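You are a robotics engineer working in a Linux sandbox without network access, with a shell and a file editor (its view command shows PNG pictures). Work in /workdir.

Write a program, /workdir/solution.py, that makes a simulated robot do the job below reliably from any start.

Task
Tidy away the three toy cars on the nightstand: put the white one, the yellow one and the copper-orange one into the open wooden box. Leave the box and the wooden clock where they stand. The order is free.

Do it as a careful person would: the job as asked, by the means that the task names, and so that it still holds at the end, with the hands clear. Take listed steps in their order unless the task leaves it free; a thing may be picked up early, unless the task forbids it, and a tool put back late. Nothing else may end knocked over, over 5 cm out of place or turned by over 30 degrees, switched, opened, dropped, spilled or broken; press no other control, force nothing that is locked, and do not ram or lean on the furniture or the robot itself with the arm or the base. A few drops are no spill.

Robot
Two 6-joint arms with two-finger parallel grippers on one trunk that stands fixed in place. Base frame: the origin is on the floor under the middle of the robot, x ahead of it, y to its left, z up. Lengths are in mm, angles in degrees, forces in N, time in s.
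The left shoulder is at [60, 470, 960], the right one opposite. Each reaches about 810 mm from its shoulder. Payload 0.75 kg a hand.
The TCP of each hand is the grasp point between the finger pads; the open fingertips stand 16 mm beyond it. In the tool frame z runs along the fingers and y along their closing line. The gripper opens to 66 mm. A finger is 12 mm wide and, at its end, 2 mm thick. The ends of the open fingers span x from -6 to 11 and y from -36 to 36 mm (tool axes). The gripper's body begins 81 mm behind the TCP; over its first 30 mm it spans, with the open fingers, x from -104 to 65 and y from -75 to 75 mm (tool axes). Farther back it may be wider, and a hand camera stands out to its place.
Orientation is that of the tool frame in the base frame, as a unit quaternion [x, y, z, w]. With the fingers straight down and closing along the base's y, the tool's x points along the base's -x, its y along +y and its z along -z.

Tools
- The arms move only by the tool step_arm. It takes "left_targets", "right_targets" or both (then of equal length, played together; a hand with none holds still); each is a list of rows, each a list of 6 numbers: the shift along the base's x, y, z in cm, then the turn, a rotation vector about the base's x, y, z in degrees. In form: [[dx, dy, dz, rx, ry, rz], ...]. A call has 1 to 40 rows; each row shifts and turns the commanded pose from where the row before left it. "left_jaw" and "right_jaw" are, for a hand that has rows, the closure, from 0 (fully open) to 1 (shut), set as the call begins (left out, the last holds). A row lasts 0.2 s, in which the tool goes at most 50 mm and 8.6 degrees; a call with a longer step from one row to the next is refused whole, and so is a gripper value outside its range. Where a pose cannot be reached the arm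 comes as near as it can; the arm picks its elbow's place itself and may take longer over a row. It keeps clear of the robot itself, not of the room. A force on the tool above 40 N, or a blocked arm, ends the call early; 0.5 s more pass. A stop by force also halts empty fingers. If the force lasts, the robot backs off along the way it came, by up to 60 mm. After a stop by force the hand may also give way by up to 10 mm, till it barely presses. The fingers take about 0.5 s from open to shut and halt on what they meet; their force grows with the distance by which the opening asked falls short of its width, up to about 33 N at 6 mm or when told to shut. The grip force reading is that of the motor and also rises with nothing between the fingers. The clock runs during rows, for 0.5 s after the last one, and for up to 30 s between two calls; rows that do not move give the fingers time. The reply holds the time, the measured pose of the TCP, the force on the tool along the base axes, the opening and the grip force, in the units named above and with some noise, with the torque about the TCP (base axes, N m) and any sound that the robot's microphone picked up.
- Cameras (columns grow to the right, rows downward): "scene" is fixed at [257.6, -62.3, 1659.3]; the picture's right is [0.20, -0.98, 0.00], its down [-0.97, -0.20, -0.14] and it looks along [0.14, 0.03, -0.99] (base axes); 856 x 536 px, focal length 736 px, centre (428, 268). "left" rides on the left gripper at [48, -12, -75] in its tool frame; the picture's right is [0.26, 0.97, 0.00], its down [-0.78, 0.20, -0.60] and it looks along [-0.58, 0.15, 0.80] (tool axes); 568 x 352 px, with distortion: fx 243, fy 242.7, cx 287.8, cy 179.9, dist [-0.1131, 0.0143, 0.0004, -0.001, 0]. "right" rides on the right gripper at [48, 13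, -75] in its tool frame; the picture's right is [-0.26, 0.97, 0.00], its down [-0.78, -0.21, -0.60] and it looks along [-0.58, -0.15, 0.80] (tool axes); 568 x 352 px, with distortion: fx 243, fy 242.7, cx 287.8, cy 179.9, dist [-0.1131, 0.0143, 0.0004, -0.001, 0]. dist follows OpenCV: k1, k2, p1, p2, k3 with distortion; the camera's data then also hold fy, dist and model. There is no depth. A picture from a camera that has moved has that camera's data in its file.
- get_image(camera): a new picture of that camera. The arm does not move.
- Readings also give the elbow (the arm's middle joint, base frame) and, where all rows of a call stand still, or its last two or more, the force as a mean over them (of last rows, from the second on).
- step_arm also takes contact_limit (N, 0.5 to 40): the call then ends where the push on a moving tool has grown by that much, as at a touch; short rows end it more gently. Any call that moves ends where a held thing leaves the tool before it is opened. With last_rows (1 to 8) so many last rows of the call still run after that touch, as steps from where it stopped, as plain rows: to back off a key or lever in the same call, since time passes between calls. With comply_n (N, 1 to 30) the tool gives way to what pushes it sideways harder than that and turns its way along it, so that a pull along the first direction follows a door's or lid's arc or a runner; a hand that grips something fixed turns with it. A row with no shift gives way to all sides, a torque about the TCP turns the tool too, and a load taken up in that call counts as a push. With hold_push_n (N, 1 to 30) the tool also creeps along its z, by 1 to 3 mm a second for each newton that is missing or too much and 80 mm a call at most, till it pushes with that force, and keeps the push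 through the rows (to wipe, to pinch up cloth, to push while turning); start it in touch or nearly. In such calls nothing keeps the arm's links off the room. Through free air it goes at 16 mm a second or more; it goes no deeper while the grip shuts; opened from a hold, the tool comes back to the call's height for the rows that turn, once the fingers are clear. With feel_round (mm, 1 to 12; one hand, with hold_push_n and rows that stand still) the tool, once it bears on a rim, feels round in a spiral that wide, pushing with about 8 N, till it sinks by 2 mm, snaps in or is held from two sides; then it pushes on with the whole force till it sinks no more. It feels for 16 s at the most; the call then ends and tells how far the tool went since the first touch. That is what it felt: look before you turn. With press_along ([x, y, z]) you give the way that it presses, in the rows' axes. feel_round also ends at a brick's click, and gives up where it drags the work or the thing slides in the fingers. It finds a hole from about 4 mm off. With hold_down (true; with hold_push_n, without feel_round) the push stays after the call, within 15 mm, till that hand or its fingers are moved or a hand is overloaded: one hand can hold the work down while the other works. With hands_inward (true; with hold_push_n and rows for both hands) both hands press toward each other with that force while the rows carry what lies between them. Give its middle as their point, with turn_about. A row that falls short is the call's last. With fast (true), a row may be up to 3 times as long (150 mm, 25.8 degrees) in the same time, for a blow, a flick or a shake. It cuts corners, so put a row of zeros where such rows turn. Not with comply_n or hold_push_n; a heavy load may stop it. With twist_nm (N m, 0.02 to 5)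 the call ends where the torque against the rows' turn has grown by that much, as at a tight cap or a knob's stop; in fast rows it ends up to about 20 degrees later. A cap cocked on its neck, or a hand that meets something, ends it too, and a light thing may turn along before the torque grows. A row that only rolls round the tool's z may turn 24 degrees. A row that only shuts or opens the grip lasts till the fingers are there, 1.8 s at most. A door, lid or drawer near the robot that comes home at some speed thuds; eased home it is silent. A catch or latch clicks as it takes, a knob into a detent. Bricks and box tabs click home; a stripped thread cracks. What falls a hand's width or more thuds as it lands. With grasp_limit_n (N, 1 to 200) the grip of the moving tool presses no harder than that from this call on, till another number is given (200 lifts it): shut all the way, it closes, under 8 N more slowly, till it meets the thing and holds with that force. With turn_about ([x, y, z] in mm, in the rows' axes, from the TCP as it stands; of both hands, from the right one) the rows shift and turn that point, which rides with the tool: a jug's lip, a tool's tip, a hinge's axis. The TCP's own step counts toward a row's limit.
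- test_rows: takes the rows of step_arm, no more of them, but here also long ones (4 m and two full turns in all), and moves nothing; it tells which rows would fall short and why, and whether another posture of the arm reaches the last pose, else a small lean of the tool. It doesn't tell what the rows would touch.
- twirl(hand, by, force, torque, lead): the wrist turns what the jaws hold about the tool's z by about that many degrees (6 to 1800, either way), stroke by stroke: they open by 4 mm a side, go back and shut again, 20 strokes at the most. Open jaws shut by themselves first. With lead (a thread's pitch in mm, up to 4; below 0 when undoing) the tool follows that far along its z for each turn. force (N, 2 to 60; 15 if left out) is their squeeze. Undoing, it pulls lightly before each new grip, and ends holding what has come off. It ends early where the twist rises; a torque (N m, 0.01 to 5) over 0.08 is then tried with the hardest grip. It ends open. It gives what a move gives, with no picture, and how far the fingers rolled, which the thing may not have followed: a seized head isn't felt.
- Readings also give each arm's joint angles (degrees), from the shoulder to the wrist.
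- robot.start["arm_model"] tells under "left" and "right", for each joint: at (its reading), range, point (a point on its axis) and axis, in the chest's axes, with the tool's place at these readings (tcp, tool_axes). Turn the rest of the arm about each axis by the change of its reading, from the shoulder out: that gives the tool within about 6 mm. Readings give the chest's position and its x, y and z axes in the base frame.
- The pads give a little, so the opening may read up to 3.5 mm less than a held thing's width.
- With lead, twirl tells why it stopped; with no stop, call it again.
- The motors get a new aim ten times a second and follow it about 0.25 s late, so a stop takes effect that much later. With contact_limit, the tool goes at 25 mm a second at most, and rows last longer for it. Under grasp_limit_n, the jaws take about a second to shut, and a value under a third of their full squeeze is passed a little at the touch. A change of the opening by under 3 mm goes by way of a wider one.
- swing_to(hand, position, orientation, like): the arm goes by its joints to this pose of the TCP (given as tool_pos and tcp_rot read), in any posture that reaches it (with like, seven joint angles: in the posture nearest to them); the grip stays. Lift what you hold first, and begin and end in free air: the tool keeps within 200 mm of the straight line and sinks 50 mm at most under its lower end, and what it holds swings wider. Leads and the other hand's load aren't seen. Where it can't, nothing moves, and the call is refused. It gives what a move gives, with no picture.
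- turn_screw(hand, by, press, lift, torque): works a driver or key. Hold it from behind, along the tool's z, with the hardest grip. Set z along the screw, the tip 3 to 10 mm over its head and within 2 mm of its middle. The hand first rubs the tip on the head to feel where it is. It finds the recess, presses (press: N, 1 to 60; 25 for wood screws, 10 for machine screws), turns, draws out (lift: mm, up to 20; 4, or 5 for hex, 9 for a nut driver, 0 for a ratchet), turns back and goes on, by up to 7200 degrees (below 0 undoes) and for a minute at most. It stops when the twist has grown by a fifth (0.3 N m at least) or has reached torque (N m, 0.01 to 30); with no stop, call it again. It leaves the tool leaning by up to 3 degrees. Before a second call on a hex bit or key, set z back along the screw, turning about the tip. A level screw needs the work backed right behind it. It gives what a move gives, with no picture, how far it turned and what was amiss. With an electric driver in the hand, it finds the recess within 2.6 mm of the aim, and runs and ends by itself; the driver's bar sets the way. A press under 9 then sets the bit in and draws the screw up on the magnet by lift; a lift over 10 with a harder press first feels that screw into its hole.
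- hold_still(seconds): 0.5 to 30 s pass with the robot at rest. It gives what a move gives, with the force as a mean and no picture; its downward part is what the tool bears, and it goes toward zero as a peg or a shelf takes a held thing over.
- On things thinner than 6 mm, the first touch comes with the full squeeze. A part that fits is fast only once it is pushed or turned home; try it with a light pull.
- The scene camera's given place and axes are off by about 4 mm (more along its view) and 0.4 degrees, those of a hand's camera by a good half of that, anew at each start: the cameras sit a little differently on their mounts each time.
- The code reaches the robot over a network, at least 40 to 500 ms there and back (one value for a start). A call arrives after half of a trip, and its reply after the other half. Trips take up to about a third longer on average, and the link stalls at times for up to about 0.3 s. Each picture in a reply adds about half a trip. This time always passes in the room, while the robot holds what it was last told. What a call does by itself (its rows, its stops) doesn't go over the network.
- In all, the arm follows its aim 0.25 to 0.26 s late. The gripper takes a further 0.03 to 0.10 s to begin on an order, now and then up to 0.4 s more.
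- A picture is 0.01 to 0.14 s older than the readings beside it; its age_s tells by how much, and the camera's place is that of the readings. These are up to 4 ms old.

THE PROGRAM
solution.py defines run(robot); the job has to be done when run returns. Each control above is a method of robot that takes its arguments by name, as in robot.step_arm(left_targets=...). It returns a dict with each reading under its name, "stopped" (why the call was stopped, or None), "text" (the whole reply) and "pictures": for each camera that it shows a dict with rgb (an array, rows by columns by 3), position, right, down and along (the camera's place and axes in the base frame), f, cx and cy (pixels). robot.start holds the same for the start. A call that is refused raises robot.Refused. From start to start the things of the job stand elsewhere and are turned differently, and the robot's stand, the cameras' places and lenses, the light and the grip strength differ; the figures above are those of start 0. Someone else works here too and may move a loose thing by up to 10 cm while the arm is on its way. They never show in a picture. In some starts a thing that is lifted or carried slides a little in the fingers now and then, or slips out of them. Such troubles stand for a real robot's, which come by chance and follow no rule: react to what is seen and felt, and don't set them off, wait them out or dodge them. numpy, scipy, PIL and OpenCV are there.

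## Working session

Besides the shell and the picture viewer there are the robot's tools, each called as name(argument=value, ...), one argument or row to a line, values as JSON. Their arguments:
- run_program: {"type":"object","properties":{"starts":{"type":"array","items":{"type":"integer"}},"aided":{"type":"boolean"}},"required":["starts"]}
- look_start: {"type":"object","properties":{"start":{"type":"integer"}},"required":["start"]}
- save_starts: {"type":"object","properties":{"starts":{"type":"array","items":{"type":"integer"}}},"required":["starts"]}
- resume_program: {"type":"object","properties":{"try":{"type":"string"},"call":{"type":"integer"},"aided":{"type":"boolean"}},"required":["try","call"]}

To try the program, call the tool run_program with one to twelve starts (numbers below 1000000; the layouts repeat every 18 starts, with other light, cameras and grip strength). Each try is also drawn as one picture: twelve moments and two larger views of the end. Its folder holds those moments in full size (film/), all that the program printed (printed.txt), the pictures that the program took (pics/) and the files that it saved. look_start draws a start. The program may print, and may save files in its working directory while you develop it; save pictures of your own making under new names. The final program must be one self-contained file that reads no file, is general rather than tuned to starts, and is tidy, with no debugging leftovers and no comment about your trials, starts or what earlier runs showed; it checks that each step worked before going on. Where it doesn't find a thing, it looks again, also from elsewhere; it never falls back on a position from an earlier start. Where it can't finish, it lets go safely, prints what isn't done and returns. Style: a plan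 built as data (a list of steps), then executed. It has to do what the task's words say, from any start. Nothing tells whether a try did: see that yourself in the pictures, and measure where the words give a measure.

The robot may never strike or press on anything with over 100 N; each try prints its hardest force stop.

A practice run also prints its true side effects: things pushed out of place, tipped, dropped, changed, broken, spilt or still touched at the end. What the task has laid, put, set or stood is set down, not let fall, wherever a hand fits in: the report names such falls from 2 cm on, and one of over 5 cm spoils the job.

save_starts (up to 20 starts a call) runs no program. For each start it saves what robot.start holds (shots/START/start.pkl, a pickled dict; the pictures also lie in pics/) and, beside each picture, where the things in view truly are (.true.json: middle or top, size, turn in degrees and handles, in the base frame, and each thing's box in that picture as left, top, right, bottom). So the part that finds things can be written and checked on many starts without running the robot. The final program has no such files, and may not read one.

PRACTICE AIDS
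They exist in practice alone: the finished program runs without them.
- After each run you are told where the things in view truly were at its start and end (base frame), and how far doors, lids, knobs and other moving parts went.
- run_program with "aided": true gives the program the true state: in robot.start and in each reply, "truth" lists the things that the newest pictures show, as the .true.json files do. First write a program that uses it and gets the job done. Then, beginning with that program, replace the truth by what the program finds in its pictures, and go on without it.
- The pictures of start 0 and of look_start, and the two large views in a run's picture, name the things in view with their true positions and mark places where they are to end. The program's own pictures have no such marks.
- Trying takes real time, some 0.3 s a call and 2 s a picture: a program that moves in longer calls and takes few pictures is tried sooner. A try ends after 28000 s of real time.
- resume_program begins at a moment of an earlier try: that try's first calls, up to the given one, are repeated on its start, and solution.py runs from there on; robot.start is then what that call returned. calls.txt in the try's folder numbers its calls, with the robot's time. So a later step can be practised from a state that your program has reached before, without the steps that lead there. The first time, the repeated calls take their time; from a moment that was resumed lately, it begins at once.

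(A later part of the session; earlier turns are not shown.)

```bash
cd /workdir && cat parts/p3.py parts/p4.py
```

```text
# ---------------------------------------------------------------- pictures

CHANNEL_WEIGHT = np.array([1.0, 4.0, 2.5], np.float32)


def blurred(image, sigma):
    return cv2.GaussianBlur(image, (0, 0), sigma)


class View:
    """One picture with its camera, and a mask of the pixels that nothing near the lens covers."""

    def __init__(self, picture):
        self.pose = np.eye(4)
        self.pose[:3] = np.column_stack([picture[key] for key in ("right", "down", "along", "position")])
        self.focal = np.array([picture["f"], picture.get("fy", picture["f"])])
        self.centre = np.array([picture["cx"], picture["cy"]])
        self.dist = np.array(picture.get("dist", np.zeros(5)), float)
        red, green, blue = np.moveaxis(np.log(picture["rgb"].astype(np.float32) + 8), -1, 0)
        self.colour = np.dstack([(red + green + blue) / 3, red - green, green - blue])
        self.clear = np.ones(red.shape, np.float32)
        self.wood = None
        self.edge_maps, self.moment_maps = {}, {}

    @property
    def eye(self):
        return self.pose[:3, 3]

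    def pixels(self, points):
        seen = local(self.pose, points).astype(np.float32)
        depth = np.maximum(seen[..., 2], 1)
        x, y = np.clip(seen[..., 0] / depth, -3, 3), np.clip(seen[..., 1] / depth, -3, 3)
        if self.dist.any():
            k1, k2, p1, p2, k3 = self.dist.tolist()
            r2 = x * x + y * y
            gain = 1 + r2 * (k1 + r2 * (k2 + r2 * k3))
            x, y = (x * gain + 2 * p1 * x * y + p2 * (r2 + 2 * x * x),
                    y * gain + 2 * p2 * x * y + p1 * (r2 + 2 * y * y))
        return (np.stack([x, y], -1) * self.focal + self.centre).astype(np.float32)

    def scale(self, point):
        """Pixels for one mm at this point."""
        return self.focal[0] / max(local(self.pose, point)[2], 20)

    def sees(self, points):
        return (self.read(self.clear, self.pixels(points)) > 0.99) & (local(self.pose, points)[..., 2] > 20)

    @staticmethod
    def read(image, pixels):
        """The image at these pixels; zero outside it."""
        flat = pixels.reshape(-1, 2)
        padded = np.zeros(((len(flat) // 1024 + 1) * 1024, 2), np.float32)
        padded[:len(flat)] = flat
        values = cv2.remap(image, padded.reshape(-1, 1024, 2), None, cv2.INTER_LINEAR)
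        return values.reshape(len(padded), -1)[:len(flat)].reshape(pixels.shape[:-1] + image.shape[2:])

    def cover(self, points):
        """Mask what the convex hull of these points hides."""
        cv2.fillConvexPoly(self.clear, cv2.convexHull(self.pixels(points).round().astype(np.int32)), 0)
        self.edge_maps, self.moment_maps = {}, {}

    def cover_line(self, ends, width):
        a, b = (self.pixels(ends) * 16).round().astype(int).tolist()
        cv2.line(self.clear, a, b, 0, max(round(width * self.scale(ends[0])), 1), shift=4)
        self.edge_maps, self.moment_maps = {}, {}

    def cover_balls(self, middles, radii):
        corners = unit(combinations([-1, 0, 1], [-1, 0, 1], [-1, 0, 1]))
        for middle, radius in zip(middles, radii):
            if local(self.pose, middle)[2] > radius:
                self.cover(middle + radius * corners)

    def moments(self, blur):
        """For each pixel its blurred colour, the square of that, and 1; zeros where it is masked."""
        blur = round(max(blur, 0.4) * 3) / 3
        if blur not in self.moment_maps:
            clear = self.clear[..., None]
            colour = blurred((self.colour - self.wood) * CHANNEL_WEIGHT * clear, blur)
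            colour /= blurred(self.clear, blur)[..., None] + 1e-3
            self.moment_maps[blur] = np.dstack([colour, length(colour) ** 2, clear]) * clear
        return self.moment_maps[blur]

    def edges(self, blur):
        """The direction of the edges about each pixel, as a vector at twice their angle."""
        if not self.edge_maps:
            smooth = blurred(self.colour, 0.9) * CHANNEL_WEIGHT
            across, down = (cv2.Sobel(smooth, cv2.CV_32F, *order, scale=1 / 8) for order in ((1, 0), (0, 1)))
            power = (across ** 2 + down ** 2).sum(-1)
            doubled = np.dstack([(down ** 2 - across ** 2).sum(-1), -2 * (across * down).sum(-1)])
            weight = self.clear / (np.sqrt(power) + 1e-6) / (np.sqrt(power) + 0.05)
            self.edge_maps[0] = doubled * weight[..., None]
        if blur not in self.edge_maps:
            self.edge_maps[blur] = blurred(self.edge_maps[0], blur) - blurred(self.edge_maps[0], 3 * blur + 5)
        return self.edge_maps[blur]

    def edge_fit(self, poses, strokes, blur):
        """For each pose, how well the short strokes (k x 2 x 3) of a model lie on edges of the picture."""
        edges, scores = self.edges(round(max(blur, 0.6), 1)), []
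        for some in np.array_split(poses, 1 + len(poses) * len(strokes) // 100000):
            ends = self.pixels(place(some, strokes.reshape(-1, 3))).reshape(len(some), -1, 2, 2)
            found = self.read(edges, (ends[:, :, 0] + ends[:, :, 1]) / 2)
            u, v = np.moveaxis(ends[:, :, 1] - ends[:, :, 0], -1, 0)
            agree = (found[..., 0] * (u * u - v * v) + found[..., 1] * 2 * u * v) / (u * u + v * v + 1e-9)
            scores.append(agree.mean(1))
        return np.concatenate(scores)


def strokes_along(corners, spacing, closed=True):
    """Cut a line through these corners into strokes."""
    corners = np.array(corners, float)
    strokes = []
    for a, b in list(zip(corners, np.roll(corners, -1, 0)))[:None if closed else -1]:
        marks = np.linspace(a, b, max(round(length(b - a) / spacing), 1) + 1)
        strokes.append(np.stack([marks[:-1], marks[1:]], 1))
    return np.concatenate(strokes)


def rectangle(half, z):
    return np.array([(sx * half[0], sy * half[1], z) for sx, sy in ((1, 1), (-1, 1), (-1, -1), (1, -1))], float)


def block_strokes(half, low, high, spacing):
    rings = rectangle(half, low), rectangle(half, high)
    return np.concatenate([strokes_along(ring, spacing) for ring in rings]
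                          + [strokes_along(pair, spacing, False) for pair in zip(*rings)])


def in_sight(view, pose, strokes, solids):
    """The strokes that the thing's own solids do not hide."""
    eye = local(pose, view.eye)
    rays = strokes.mean(1) - eye
    return strokes[cast(solids, eye, unit(rays))[0] > length(rays) - 2]


def lamp_strokes(spacing):
    wire = np.column_stack([LAMP_WIRE[:, 0], np.zeros(len(LAMP_WIRE)), LAMP_WIRE[:, 1]])
    loop = strokes_along(wire, spacing, False).reshape(-1, 3)
    return place(turn(2, np.arange(LAMP_LOOPS) * 360 / LAMP_LOOPS), loop).reshape(-1, 2, 3)


# ---------------------------------------------------------------- finding the things

def car_solids():
    """The painted and the dark parts of a car, about its middle, nose along x."""
    side = [(-36, -4.5), (36, -4.5), (36, 0.5), (12, 3), (-36, 3)]
    painted = [solid([(x, y, z) for x, z in side for y in (-10.5, 10.5)]),
               block((-11.5, 11.5), (-14, 14), (-4.5, 0.5)),
               block((-12.5, 4.5), (-9, 9), (9, 10)),
               block((-36, -30), (-13, 13), (5.5, 7))]
    tyre = [(6 * np.cos(a), 6 * np.sin(a) - 4) for a in np.arange(8) * np.pi / 4]
    dark = [solid(list(product((-18.5, 12.5), (-8, 8), [3])) + list(product((-12.5, 4.5), (-8.5, 8.5), [9.2])))]
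    dark += [solid([(axle + x, y, z) for x, z in tyre for y in ys]) for axle in (-21, 21) for ys in ((11, 14), (-14, -11))]
    return painted, dark


CAR_PAINTED, CAR_DARK = car_solids()
BOX_INSIDE = BOX - BOX_WALL
BOX_SOLIDS = ([block((side * BOX_INSIDE[0], side * BOX[0]), (-BOX[1], BOX[1]), (0, BOX_HEIGHT)) for side in (-1, 1)]
              + [block((-BOX[0], BOX[0]), (side * BOX_INSIDE[1], side * BOX[1]), (0, BOX_HEIGHT)) for side in (-1, 1)]
              + [block((-BOX[0], BOX[0]), (-BOX[1], BOX[1]), (0, BOX_FLOOR))])
BOX_STROKES = np.concatenate([block_strokes(BOX, 0, BOX_HEIGHT, 7), block_strokes(BOX_INSIDE, BOX_FLOOR, BOX_HEIGHT, 7)])
BOX_RIMS = [np.concatenate([strokes_along(np.roll(rectangle(half, BOX_HEIGHT), side, 0)[:2], 7, False)
                            for half in (BOX, BOX_INSIDE)]) for side in range(4)]


@dataclass
class World:
    """Where the things are. A thing that has not been found is None; such a car is left out."""
    lamp: np.ndarray
    stand: np.ndarray
    box: np.ndarray = None
    clock: np.ndarray = None
    cars: dict = field(default_factory=dict)
    rolls: dict = field(default_factory=dict)       # how far each car has rolled over from its pose

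    def in_box(self, points):
        if self.box is None:
            return np.zeros(points.shape[:-1], bool)
        return block_distance(local(self.box, points)[..., :2], BOX_INSIDE) < 0

    def ground(self, points):
        """The height of what a car at these points would stand on."""
        return TOP + BOX_FLOOR * self.in_box(points)

    def parked(self, points, yaw):
        """The poses of a car that stands at these points."""
        return standing(points[..., 0], points[..., 1], self.ground(points) + CAR[2], yaw)

    def shift(self, offset):
        for name in ("lamp", "stand", "box", "clock"):
            if getattr(self, name) is not None:
                setattr(self, name, shift(*offset) @ getattr(self, name))
        self.cars = {name: shift(*offset) @ pose for name, pose in self.cars.items()}

    def move_box(self, pose):
        """Note a new pose of the box; the cars in it go along."""
        if self.box is not None:
            pose = pose @ turn(2, 180 * (pose[:3, 0] @ self.box[:3, 0] < 0))
            self.cars |= {name: pose @ inverse(self.box) @ self.cars[name] for name in self.boxed_cars()}
        self.box = pose

    def boxed_cars(self):
        return [name for name, pose in self.cars.items() if self.in_box(pose[:3, 3])]

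    def on_stand(self, step, rim):
        """A grid of points on the nightstand, which reaches beyond its edges by rim."""
        flat = combinations(*[np.arange(-half - rim, half + rim, step) for half in STAND], [0])
        return place(self.stand, flat)

    def shows(self, eye, points):
        """Which of these points neither the box nor the clock hides from this eye."""
        shown = np.ones(len(points), bool)
        for pose, solids in ((self.box, BOX_SOLIDS[:4]), (self.clock, [centred_block(CLOCK + 8)])):
            if pose is not None:
                rays = local(pose, points) - local(pose, eye)
                shown &= cast(solids, local(pose, eye), unit(rays))[0] > length(rays) - 6
        return shown


def best_of(poses, scores, count, spacing):
    """The best poses, no two of them within spacing of each other."""
    scores, chosen = scores.copy(), []
    while len(chosen) < count and scores.max() > -np.inf:
        chosen.append(poses[scores.argmax()])
        scores[apart(poses, chosen[-1]) < spacing] = -np.inf
    return chosen


def surest(fits):
    """Of several fits, each of which ends in its score, the best."""
    return max(fits, key=lambda fit: fit[-1])


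def nudged(pose, x, y, z, yaw, pitch=0.0):
    return pose @ shift(x, y, z) @ turn(2, yaw) @ turn(1, pitch)


def settle(view, pose, strokes, spread, blurs):
    """Fit a standing thing's strokes to the edges near this pose; blurs are in mm."""
    for blur in blurs:
        pixels = blur * view.scale(pose[:3, 3])
        row, score = maximise(lambda rows: view.edge_fit(nudged(pose, *rows.T), strokes, pixels), spread)
        pose, spread = nudged(pose, *row), np.multiply(spread, 0.4)
    return pose, score


def find_room(view):
    """The pendant by its wires and the nightstand below it by its outline."""
    x, y, phase = combinations(np.arange(250, 760, 9), np.arange(-450, 450, 9), np.arange(0, 360 / LAMP_LOOPS, 2.5)).T
    poses = standing(x, y, 0, phase)
    lower = lamp_strokes(110)
    lower = lower[(lower[:, :, 1:].min(1)[:, 1] < 1300) & (length(lower[:, 1] - lower[:, 0]) > 30)]
    outline = strokes_along(rectangle(STAND, 0), 12)
    found = []
    for lamp in best_of(poses, view.edge_fit(poses, lower, 4.0), 4, 25):
        lamp, lamp_score = settle(view, lamp, lamp_strokes(25), [5, 5, 0.1, 1.5], (3.5, 2.5))
        yaw, dx, dy = combinations(np.arange(-45, 45, 1.5), np.arange(-16, 17, 4), np.arange(-16, 17, 4)).T
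        yaw += np.degrees(np.arctan2(lamp[1, 3], lamp[0, 3]))
        stands = standing(lamp[0, 3] + dx, lamp[1, 3] + dy, TOP, yaw) @ shift(*-LAMP_OVER_STAND)
        stand = stands[view.edge_fit(stands, outline[::2], 2.5).argmax()]
        stand, stand_score = settle(view, stand, outline, [2, 2, 0.1, 0.6], (2.0,))
        found.append((World(lamp, stand), lamp_score + 0.5 * stand_score))
    return surest(found)


def cover_lamp(view, lamp):
    for ends in place(lamp, lamp_strokes(80).reshape(-1, 3)).reshape(-1, 2, 3):
        if local(view.pose, ends)[:, 2].min() > 30:
            view.cover_line(ends, 5)
    ring = place(turn(2, np.arange(0, 360, 20)), np.array([[37.0, 0, 0]]))[:, 0]
    for low, high in ((1170, 1245), (1435, 1460)):
        hub = place(lamp, np.vstack([ring + [0, 0, low], ring + [0, 0, high]]))
        if local(view.pose, hub)[:, 2].min() > 30:
            view.cover(hub)


def cover_fingers(view, tool, gap):
    for side, heights in product((-1, 1), ((FINGER_TIP + 2, -40), (-40, -54, -66))):
        corners = [(edge * (width + 1.5), side * (gap / 2 + y), z) for z in heights
                   for width, thick in [finger_section(z)] for edge in (-1, 1) for y in (-2, thick + 3)]
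        view.cover(place(tool, np.array(corners)))


def wood_colour(view, world, known=None):
    """The colour of the nightstand's top in this picture, or the known one if too little of it shows."""
    points = world.on_stand(8, -15)
    if world.box is not None:
        eye = local(world.box, view.eye)
        points = points[cast(BOX_SOLIDS, eye, unit(local(world.box, points) - eye))[1] < 0]
    pixels = view.pixels(points[view.sees(points)])
    if len(pixels) > 150:
        return np.median(view.read(view.colour, pixels), 0)
    return np.median(view.colour, (0, 1)) if known is None else known


def likeness(view, colour, tolerance):
    """For each pixel, from 0 to 1, how near its hue is to this colour's."""
    offset = (blurred(view.colour, 1.0)[..., 1:] - view.wood[1:] - colour) / tolerance
    return np.exp(-0.5 * (offset ** 2).sum(-1)).astype(np.float32)


def filling(view, image, poses, inside, outside):
    """For each pose, how much more the image holds at the inside points than at the outside ones."""
    image = np.dstack([image * view.clear, view.clear])

    def share(points):
        sums = view.read(image, view.pixels(place(poses, points))).sum(1)
        return sums[:, 0] / (sums[:, 1] + 0.15 * len(points))

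    return share(inside) - share(outside)


def find_box(view, world):
    """The box anywhere on the nightstand, by its rim and its brown inside; with a score."""
    x, y, _ = world.on_stand(10, -45).T
    poses = standing(x[:, None], y[:, None], TOP, np.arange(0, 180, 6)).reshape(-1, 4, 4)
    brown = likeness(view, (0.10, 0.12), (0.05, 0.06))
    inside = combinations(np.linspace(-55, 55, 4), np.linspace(-97, 97, 6), [BOX_HEIGHT])
    outside = strokes_along(rectangle(BOX + 25, BOX_HEIGHT / 2), 40)[:, 0]
    fill = filling(view, brown, poses, inside[::2], outside[::2])
    poses, fill = poses[fill > 0.4 * fill.max()], fill[fill > 0.4 * fill.max()]
    if not len(poses):
        return None, 0.0
    rim = strokes_along(rectangle(BOX - BOX_WALL / 2, BOX_HEIGHT), 16)
    found = []
    for pose in best_of(poses, view.edge_fit(poses, rim, 6 * view.scale(world.stand[:3, 3])) + 0.2 * fill, 4, 14):
        pose, score = settle(view, pose, in_sight(view, pose, BOX_STROKES, BOX_SOLIDS), [5, 5, 0.1, 3], (3.0, 1.5))
        found.append((pose, score + 0.2 * filling(view, brown, pose[None], inside, outside)[0]))
    return surest(found)


def settle_box(view, pose):
    """Fit the box near this pose from close by; returns its pose and the scores of the rims that are in view."""
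    def shown(strokes):
        return strokes[view.sees(place(pose, strokes.mean(1)))]

    strokes = shown(in_sight(view, pose, BOX_STROKES, BOX_SOLIDS))
    if len(strokes) < 40:
        return pose, []
    pose, _ = settle(view, pose, strokes, [7, 7, 3, 2.5], (3.5, 1.8, 0.9))
    blur = 1.5 * view.scale(pose[:3, 3])
    return pose, [view.edge_fit(pose[None], rim, blur)[0] for rim in map(shown, BOX_RIMS) if len(rim) > 12]


def find_clock(view, world):
    """The clock anywhere on the nightstand, by its orange case and its edges; with a score."""
    x, y, _ = world.on_stand(7, -15).T
    poses = standing(x[:, None], y[:, None], TOP + CLOCK[2], yaw_of(world.stand) + np.arange(-30, 31, 15))
    poses = poses.reshape(-1, 4, 4)
    orange = likeness(view, (0.22, 0.25), (0.06, 0.09))
    inside = combinations(np.linspace(-24, 24, 4), np.linspace(-58, 58, 7), [CLOCK[2]])
    outside = strokes_along(rectangle(CLOCK[:2] + 14, CLOCK[2]), 20)[:, 0]
    fill = filling(view, orange, poses, inside, outside)
    case = [centred_block(CLOCK)]
    strokes = block_strokes(CLOCK[:2], -CLOCK[2], CLOCK[2], 8)
    found = []
    for pose in best_of(poses, fill, 5, 18):
        pose, score = settle(view, pose, in_sight(view, pose, strokes, case), [9, 9, 0.1, 5], (5.0, 2.0))
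        found.append((pose, score + 0.4 * filling(view, orange, pose[None], inside, outside)[0]))
    return surest(found)


# ---------------------------------------------------------------- finding the cars

SURE_CAR = 0.45                              # the least score of a car that is found
CAR_SURROUND = centred_block(CAR + (7, 6, 3))
# For each ground and paint, the colours of the four parts of a car's image: ground, top, flank, dark.
LIVERIES = CHANNEL_WEIGHT * np.array([[(ground, paint, np.add(paint, (-0.22, 0, 0)), DARK) for paint in PAINTS.values()]
                                      for ground in ((0, 0, 0), BOX_WOOD)], np.float32)


def level_grid(pose, half, step):
    """A grid of points in the xy plane of a pose, with a point at its origin."""
    xs, ys = (step * np.arange(-(size // step), size // step + 1) for size in half)
    return place(pose, combinations(xs, ys, [0])).reshape(len(xs), len(ys), 3)


def car_image(eye, pose, roll, grid):
    """Look at a car through a grid: the point met, in the pose's axes, and a flag for each of the four parts."""
    body = shift(0, 0, (CAR[1] - CAR[2]) * bool(roll % 180)) @ turn(0, roll)
    eye = local(pose @ body, eye)
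    rays = unit(local(pose @ body, grid.reshape(-1, 3)) - eye)
    reach, met, normal = cast(CAR_PAINTED + CAR_DARK, eye, rays)
    part = np.select([met >= len(CAR_PAINTED), met < 0, normal @ body[2, :3] > 0.5], [3, 0, 1], 2)
    parts = (part[:, None] == np.arange(4)) & (cast([CAR_SURROUND], eye, rays)[1] == 0)[:, None]
    passing = np.clip(-(rays[:, 1:] @ eye[1:]) / (rays[:, 1:] ** 2).sum(1), length(eye) - 30, length(eye) + 30)
    return place(body, eye + rays * np.where(met < 0, passing, reach)[:, None]), parts.astype(np.float32)


def car_scores(sums, parts, boxed):
    """How well each paint correlates with each of many patches of a picture, from the sums of its moments
    over the four parts. A patch counts for less where it is faint or partly hidden.
    """
    shown = np.maximum(sums[..., 4].sum(1), 1e-3)[:, None, None]
    shares, colours = sums[..., 4] / shown[:, 0], sums[..., :3] / shown
    mean = colours.sum(1)
    common = np.tensordot(colours - shares[..., None] * mean[:, None], LIVERIES, ((1, 2), (2, 3)))
    own = np.tensordot(shares, length(LIVERIES) ** 2, (1, 2)) - length(np.tensordot(shares, LIVERIES, (1, 2))) ** 2
    seen = sums[..., 3].sum(1)[:, None, None] / shown - length(mean)[:, None, None] ** 2
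    own = np.maximum(own, 0.05)
    scores = common / np.sqrt(own * np.maximum(seen, 0.75 * own)) * np.minimum(shown / (0.8 * parts.sum()), 1) ** 0.45
    return scores[np.arange(len(sums)), np.asarray(boxed, int)]


def settle_car(view, world, name, pose, roll, spread, blurs):
    """Fit a car near this pose; returns its pose and a score, which is zero if another paint fits better."""
    def scores(rows):
        seen = view.read(moments, view.pixels(place(nudged(pose, *rows.T), points)))
        return car_scores(unhidden.T @ seen, parts, world.in_box(pose[:3, 3]))

    paint = list(PAINTS).index(name)
    for blur in blurs:
        points, parts = car_image(view.eye, pose, roll, level_grid(pose, (56, 44), 0.8 + 0.8 * blur))
        points, parts = points[parts.any(1)], parts[parts.any(1)]
        unhidden = parts * world.shows(view.eye, place(pose, points))[:, None]
        moments = view.moments(0.7 * blur * view.scale(pose[:3, 3]))
        row, score = maximise(lambda rows: scores(rows)[:, paint], spread, count=64)
        score *= scores(row[None]).argmax() == paint
        pose, spread = nudged(pose, *row), np.multiply(spread, 0.5)
    return pose, score


def find_cars(view, world, names, area, half, roll=0):
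    """Search a rectangle of the nightstand for these cars, rolled over so far; returns a pose and a score for each."""
    step = 3.3
    grid = level_grid(area, np.add(half, 25), step)
    grid[..., 2] = world.ground(grid) + CAR[2]
    points, pixels = grid.reshape(-1, 3), view.pixels(grid)
    shown = (world.shows(view.eye, points) & (unit(view.eye - points)[:, 2] > 0.4)).reshape(grid.shape[:2])
    seen = view.sees(grid) & shown
    middle = grid[seen].mean(0) if seen.any() else area[:3, 3]
    plan = view.read(view.moments(1.3 * view.scale(middle)), pixels) * shown[..., None]
    possible = ((block_distance(local(area, points), half) <= 0) & (block_distance(local(world.stand, points), STAND) < 0)
                & (blurred(seen.astype(np.float32), 3).ravel() > 0.3))
    if not possible.any():
        return {name: (None, 0.0) for name in names}
    points, frame = points[possible], standing(*middle, yaw_of(area))
    boxed, window, yaws, scores = world.in_box(points), level_grid(frame, (47, 47), step), np.arange(0, 360, 20), []
    for yaw in yaws:
        parts = car_image(view.eye, frame @ turn(2, yaw), roll, window)[1]
        sums = [cv2.filter2D(plan, -1, part.reshape(window.shape[:2]), borderType=cv2.BORDER_CONSTANT) for part in parts.T]
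        scores.append(car_scores(np.stack(sums, 2).reshape(-1, 4, 5)[possible], parts, boxed))
    found = {}
    for name in names:
        fits = np.array(scores)[..., list(PAINTS).index(name)]
        poses = standing(*points.T, yaw_of(area) + yaws[fits.argmax(0)])
        likely = fits.max(0) >= fits.max() - 0.15
        rough = [settle_car(view, world, name, pose @ turn(2, nose), roll, [4, 3, 0, 7], [2.5])
                 for pose in best_of(poses[likely], fits.max(0)[likely], 3, 25) for nose in (0, 180)]
        found[name] = settle_car(view, world, name, surest(rough)[0], roll, [1.5, 1.5, 0, 3], [1.0])
    return found


def seek_cars(view, world, names, area, half, upright=()):
    """The pose, roll and score of each of these cars that the picture shows. One that is not found on its
    wheels is sought on its sides and roof, unless it is known to be upright.
    """
    fits = {name: [] for name in names}
    for roll in (0, 90, 180, 270):
        sought = [name for name in names if not roll or (name not in upright and fits[name][0][-1] < SURE_CAR)]
        for name, (pose, score) in find_cars(view, world, sought, area, half, roll).items() if sought else ():
            fits[name].append((pose, roll, score - 0.06 * bool(roll)))
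    return {name: surest(some) for name, some in fits.items() if surest(some)[-1] > SURE_CAR}
```

```bash
cd /workdir && cat parts/p5.py
```

```text
# ---------------------------------------------------------------- keeping clear

LAMP_OUTLINE = np.array([(0, 1005), (97, 1005), (158, 1148), (37, 1450)], float)        # radius, z
WALL = (shift(STAND[0] + 510), np.array([500.0, 3000.0, 3000.0]))                       # in the nightstand's axes
BEDPOST = (shift(130, -STAND[1] - 185), np.array([70.0, 80.0, 3000.0]))
CAR_BALLS = combinations((-23, -8, 8, 23), [0], [0], [CAR[1]])
MM_PER_DEGREE = np.array([8.0, 8.0, 6.0, 2.5, 3.5, 1.2])
TOO_RISKY = 0.8


def lamp_distance(points):
    radius, height = length(points[..., :2]), points[..., 2]
    squared, inside = np.inf, True
    for (r, z), (dr, dz) in zip(LAMP_OUTLINE.tolist(), np.diff(LAMP_OUTLINE, axis=0).tolist()):
        along = np.clip(((radius - r) * dr + (height - z) * dz) / (dr * dr + dz * dz), 0, 1)
        squared = np.minimum(squared, (radius - r - along * dr) ** 2 + (height - z - along * dz) ** 2)
        inside = inside & ((radius - r) * dz < (height - z) * dr)
    return np.where(inside, -1, 1) * np.sqrt(squared)


def box_distance(points):
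    """Signed distance from the walls of the box."""
    beside = block_distance(points, BOX - BOX_WALL / 2)
    return block_distance(np.stack([beside, points[..., 2]], -1), (BOX_WALL / 2, BOX_HEIGHT))


def spline_matrix(samples):
    """Turns ten knots into so many samples of a smooth curve from the first knot to the last."""
    return BSpline(np.clip(np.arange(-3, 11), 0, 7), np.eye(10), 3)(np.linspace(0, 7, samples))


class Space:
    """The room as one arm has to mind it. A risk is near 0 in free air and about 1 at a touch.

    Each obstacle is a pose, a signed distance in its axes, and the mm over which its risk fades.
    """

    def __init__(self, world, arm, other_arm_balls, without=None, failures=()):
        self.world, self.arm, self.failures = world, arm, failures
        back_strip = world.stand @ shift(STAND[0] - 70), (70, STAND[1], 2 * CLOCK[2])
        blocks = [(*DESK, 8), (*(back_strip if world.clock is None else (world.clock, CLOCK)), 9)]
        blocks += [(world.stand @ pose, half, 10) for pose, half in (WALL, BEDPOST)]
        blocks += [(pose, CAR, 3) for name, pose in world.cars.items() if name != without]
        self.obstacles = [(world.lamp, lamp_distance, 11)] + [(world.box, box_distance, 5)] * (world.box is not None)
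        self.obstacles += [(pose, partial(block_distance, half=half), fade) for pose, half, fade in blocks]
        self.obstacles += [(shift(*middle), lambda points, radius=radius: length(points) - radius, 10)
                           for middle, radius in zip(*other_arm_balls)]

    def ball_risk(self, middles, radii, airborne, caution=1.0):
        """The risk of sets of balls; the airborne ones among them have to clear the ground as well."""
        def square(distance, fade):
            return np.exp(np.clip(2 * (radii - distance) / (fade * caution), -30, 60)).sum(-1)

        squares = square(np.where(airborne, middles[..., 2] - self.world.ground(middles), np.inf), 6)
        centres = middles.mean(-2)
        extent = (length(middles - centres[..., None, :]) + radii).max(-1)
        for pose, distance, fade in self.obstacles:
            near = distance(local(pose, centres)) < extent + 6 * fade * caution
            squares[near] += square(distance(local(pose, middles[near])), fade)
        return np.sqrt(squares)

    def risk(self, joints, gap, load=None, landing=False, caution=1.0):
        """The risk of postures; load is the pose of a held car in the tool's axes."""
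        forearm, tool = self.arm.links(joints)
        hand = hand_balls(gap)
        parts = [(tool, hand[:FINGER_BALLS], not landing), (tool, hand[FINGER_BALLS:], True),
                 (forearm, FOREARM_BALLS, True)]
        risk = np.exp(np.minimum(-1.8 - joint_room(joints), 30))
        if load is not None:
            parts.append((tool @ load, CAR_BALLS, not landing))
            risk += 0.2 * expit(block_distance(local(self.world.stand, tool[..., :3, 3]), STAND) / 15)
        return risk + np.sqrt(sum(self.ball_risk(place(pose, balls[:, :3]), balls[:, 3], airborne, caution) ** 2
                                  for pose, balls, airborne in parts))

    def rate(self, stages, gap, loads=None):
        """The greatest risk along each of many short moves near the ground, given as poses for each stage.

        A move counts as riskier if its first stage is near a posture that has failed.
        """
        joints = self.arm.joints(np.array(stages)).reshape(len(stages), -1, 6)
        risks = np.where(joint_room(joints).min(0) > 0, 0.0, np.inf)
        for stage in joints:
            left = np.flatnonzero(risks < 4 * TOO_RISKY)
            for some in np.array_split(left, 1 + len(left) // 1000):
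                load = None if loads is None else loads[some]
                risks[some] = np.maximum(risks[some], self.risk(stage[some], gap, load, landing=True))
        for failure in self.failures:
            risks += 0.25 * np.exp(-(length((joints[0] - failure) * MM_PER_DEGREE) / 60) ** 2)
        return risks.reshape(stages[0].shape[:-2])

    def raised(self, tools, height, lean):
        """The tool higher up, and leaning so that the wrist comes down toward the shoulder."""
        x, y, z = np.moveaxis(tools[..., :3, 3], -1, 0)
        bearing = np.degrees(np.arctan2(y - self.arm.shoulder[1], x - self.arm.shoulder[0]))
        return standing(x, y, z + height, bearing) @ turn(1, -lean) @ turn(2, -bearing) @ shift(-x, -y, -z) @ tools

    def seeds(self, start, goal):
        """Rough ways between two postures as ten knots each: straight, or by raised and drawn-in postures."""
        def via(joints, height, lean):
            found = self.arm.joints(self.raised(self.arm.tool(joints), height, lean))
            return np.clip(joints + wrap(found - joints), JOINT_LOW, JOINT_HIGH)

        ways = [(0, 0), (50, 10), (90, 10), (90, 30), (-90, 20)]
        seeds = [np.linspace(start, goal, 10)]
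        for first, second, drawn_in in product(ways, ways, (0, 1)):
            ends = via(start, *first), via(goal, *second)
            middle = np.mean(ends, 0) + drawn_in * np.array([0, -20, 25, 0, 0, 0])
            corners = np.column_stack([start, ends[0], middle, ends[1], goal])
            seeds.append(np.column_stack([np.interp(range(10), (0, 2, 4.5, 7, 9), joint) for joint in corners]))
        return np.array(seeds)

    def route(self, start, goal, gap, load=None, landing=False):
        """The clearest smooth path of postures, and whether it is clear enough."""
        def toll(joints):
            return np.log1p(self.risk(joints, gap, load, landing, caution=1.4))

        def cost(free, span):
            knots = np.vstack([start * MM_PER_DEGREE, free.reshape(-1, 6), goal * MM_PER_DEGREE])
            tolls = toll((spline @ knots + probes) / MM_PER_DEGREE)
            steps, stiffness = np.diff(knots, axis=0), 0.03 * (len(knots) - 1) / span
            slope = span * spline.T @ ((tolls[1:] - tolls[0]).T / 0.05) / len(spline)
            slope = slope[1:-1] - 2 * stiffness * np.diff(steps, axis=0)
            return span * tolls[0].mean() + stiffness * (steps ** 2).sum(), slope.ravel()

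        spline, probes, seeds = spline_matrix(40), 0.05 * np.eye(7, 6, -1)[:, None], self.seeds(start, goal)
        spans = length(np.diff(seeds, axis=1) * MM_PER_DEGREE).sum(1) + 20
        least = 1.1 * self.risk(np.array([start, goal]), gap, load, landing).max()
        found = []
        for index in np.argsort(spans * (toll(spline @ seeds).mean(1) + 0.03))[[0, 2, 6, 14]]:
            fit = minimize(cost, (seeds[index, 1:-1] * MM_PER_DEGREE).ravel(), (spans[index],), "L-BFGS-B", jac=True,
                           options={"maxfun": 70})
            path = spline_matrix(160) @ np.vstack([start, fit.x.reshape(-1, 6) / MM_PER_DEGREE, goal])
            found.append((self.risk(path, gap, load, landing).max(), path))
            if found[-1][0] < max(0.25, least):
                break
        peak, path = min(found, key=lambda entry: entry[0])
        return path, peak < max(TOO_RISKY, least)


# ---------------------------------------------------------------- choosing where to take and leave a car

GRIP_POINT = 8.0                             # where on the fingers a car is held, as z of the tool
PICK_GAP, REST_GAP, RELEASE_GAP = 50.0, 33.0, 39.0
STANDOFF = 60.0                              # the hand looks at a car from this far back
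HOVER = 85.0                                 # and at the box from this far above the set-down
TILTS = np.arange(-50.0, 51.0, 10.0)
RELAY_COST, TOO_COSTLY = 0.15, 3.0


def gripping(points, yaw, tilt, roll, gap):
    """Poses of the tool whose fingers straddle these points of the ground, the lowest tip touching it."""
    lean = turn(2, yaw) @ turn(0, roll) @ turn(1, -tilt) @ FINGERS_DOWN @ shift(0, 0, -GRIP_POINT)
    lowest = place(lean, combinations((-6, 6), (-gap / 2, gap / 2), [FINGER_TIP]))[..., 2].min(-1)
    return shift(points[..., 0], points[..., 1], points[..., 2] - lowest) @ lean


def load_at(tilt):
    """The pose, in the tool's axes, of a car that was gripped at this tilt."""
    return inverse(gripping(np.zeros(3), 0.0, tilt, 0.0, 0.0)) @ shift(0, 0, CAR[2])


def tilt_and_slide(load):
    """The tilt at which a held car is level, and how far along it is from where load_at has it."""
    tilt = np.degrees(np.arctan(-load[2, 0] / load[0, 0]))
    return tilt, local(load_at(tilt), load[:3, 3])[0]


def footing(cars):
    """The points of the ground under cars at these poses."""
    return cars[..., :3, 3] - CAR[2] * UP


def pitch_cost(degrees):
    """The cost of setting a car down with one end so much lower than the other."""
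    return 0.03 * (degrees / 10) ** 2 + 0.01 * (degrees / 10) ** 4


def approach_cost(space, tools, tilt):
    stages = [tools @ shift(0, 0, -back) for back in (0, STANDOFF / 2, STANDOFF)]
    return space.rate(stages, PICK_GAP) + 0.06 * (tilt / 50) ** 2


def grips(space, car):
    """Poses of the tool that take this car, and their costs; the first axis runs over TILTS."""
    flip, skew, roll = combinations((0, 180), np.arange(-30, 31, 7.5), np.arange(-12, 13, 6)).T
    tools = gripping(footing(car), yaw_of(car) + flip + skew, TILTS[:, None], roll, PICK_GAP)
    return tools, approach_cost(space, tools, TILTS[:, None]) + 0.25 * (skew / 30) ** 2 + 0.3 * (roll / 12) ** 2


@dataclass
class Rests:
    """Ways to set a car down: where it will stand, the tool there and above it, its tilt, and the cost."""
    spots: np.ndarray
    tools: np.ndarray
    hovers: np.ndarray
    tilts: np.ndarray
    costs: np.ndarray

    def __getitem__(self, which):
        return Rests(*(values[which] for values in vars(self).values()))

    def costs_after(self, tilt):
        """The costs for a car that was gripped at this tilt, or at each of several."""
        return self.costs + pitch_cost(self.tilts - np.asarray(tilt)[..., None])


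def rests_in_box(space, slide):
    """Ways to set a car down in the box: a random search that keeps the best one of each kind."""
    def rated(rows):
        x, y, yaw, tilt, roll, lean = rows.T
        spots = space.world.box @ standing(x, y, BOX_FLOOR + CAR[2], yaw)
        tools = gripping(footing(spots @ shift(-slide)), yaw_of(spots), tilt, roll, REST_GAP)
        stages = [space.raised(tools, HOVER * part, lean * part ** 1.5) for part in (0.05, 1, 0.35, 0.7)]
        costs = space.rate(stages, REST_GAP, load_at(tilt) @ shift(slide)) + 1.5 * pitch_cost(roll) + 0.02 * (lean / 30) ** 2
        return Rests(spots, tools, stages[1], tilt, costs)

    low, high = np.array([-42, -85, -180, -50, -22, -10]), np.array([42, 85, 180, 50, 22, 45])
    random = np.random.default_rng(0)
    rows = random.uniform(0.8 * low, 0.8 * high, (12000, 6)) * (1, 1, 1.25, 1.25, 1, 1)
    for spread in (1.0, 0.7, 0.5, 0.3, 0.0):
        rests = rated(rows)
        order = np.argsort(rests.costs)[:np.isfinite(rests.costs).sum()]
        kept = order[np.sort(np.unique(rows[order, :4] // (20, 14, 20, 25), axis=0, return_index=True)[1])[:700]]
        varied = np.repeat(rows[kept], 5, 0) + spread * random.normal(0, (7, 9, 12, 8, 7, 10), (5 * len(kept), 6))
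        varied[:, 2] = wrap(varied[:, 2])
        rows = np.vstack([rows[kept], np.clip(varied, low, high)])
    return rests[kept]


def crowding(spots, later, to_come):
    """For each spot in the box: what it adds to the cost of the cars to come, which have the later rests."""
    later = later[np.argsort(later.costs)[:400]]
    if not to_come or not len(spots) or not len(later.spots):
        return 0.0
    outline = np.vstack([combinations((-36, -18, 0, 18, 36), (-14, 14), [0]), combinations((-9, 9), (-24, 24), [0])])
    points = place(later.spots, outline)

    def costs_beside(cars):
        gaps = np.array([block_distance(local(car, points), CAR[:2]).min(-1) for car in cars])
        return later.costs + np.where(gaps > 0, 1.5 * np.exp(-np.abs(gaps) / 3), 9.0)

    costs = costs_beside(spots)
    if to_come > 1:
        second = np.argsort(costs, axis=1)[:, :48:3]
        third = np.maximum(costs[:, None], costs_beside(later.spots)[second]).min(-1)
        costs = np.take_along_axis(costs, second, 1) + third
    return costs.min(1) - costs.min()


def box_rests(spaces, to_come, slide=0.0):
    """For each hand, ways to set a car down in the box, with the cost of the room that it takes."""
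    options = {hand: rests_in_box(space, slide) for hand, space in spaces.items()}
    joined = Rests(*map(np.concatenate, zip(*(vars(rests).values() for rests in options.values()))))
    joined.costs = joined.costs + crowding(joined.spots, joined, to_come)
    owners = np.repeat(list(options), [len(rests.costs) for rests in options.values()])
    return {hand: joined[owners == hand] for hand in options}


def relay_rests(spaces, in_box):
    """For each hand, ways to set a car down on the nightstand, at the cost of boxing it from there."""
    some_space = next(iter(spaces.values()))
    world = some_space.world
    points = world.on_stand(25, -45)
    spots = world.parked(points[~world.in_box(points)][:, None], np.arange(0, 180, 20)).reshape(-1, 4, 4)
    spots = spots[some_space.ball_risk(place(spots, CAR_BALLS[:, :3]), CAR_BALLS[:, 3], False, 2.0) < 0.15]
    spots = np.tile(np.array([spots, spots @ turn(2, 180)]), (len(TILTS), 1, 1, 1, 1))
    tilts = np.broadcast_to(TILTS[:, None, None], spots.shape[:3])
    tools = gripping(footing(spots), yaw_of(spots), tilts, 0.0, PICK_GAP)
    costs = {hand: approach_cost(space, tools, tilts) for hand, space in spaces.items()}
    choices = [in_box]
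    for _ in range(2):
        onward = np.min([(costs[hand] + rests.costs_after(TILTS).min(1, initial=np.inf)[:, None, None]).min((0, 1))
                         for choice in choices for hand, rests in choice.items()], 0)
        totals = {hand: costs[hand] + onward + RELAY_COST for hand in spaces}
        choices.append({hand: Rests(spots, tools, tools @ shift(0, 0, -STANDOFF), tilts, total)[np.isfinite(total)]
                        for hand, total in totals.items()})
    return choices[-1]


@dataclass
class Move:
    """One car taken by one hand and set down in the box or, to be taken again, on the nightstand."""
    cost: float
    car: str
    hand: str
    tilt: float
    grip: np.ndarray
    rest: Rests


def best_move(grip_options, rest_options):
    """The cheapest move, from grips for each car and hand and from rests for each hand; or None."""
    moves = []
    for (car, hand), (tools, costs) in grip_options.items():
        rests = rest_options[hand]
        totals = costs.min(1)[:, None] + rests.costs_after(TILTS)
        if (totals < TOO_COSTLY).any():
            take, leave = np.unravel_index(totals.argmin(), totals.shape)
            moves.append(Move(totals.min(), car, hand, TILTS[take], tools[take, costs[take].argmin()], rests[leave]))
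    return min(moves, key=lambda move: move.cost, default=None)
```

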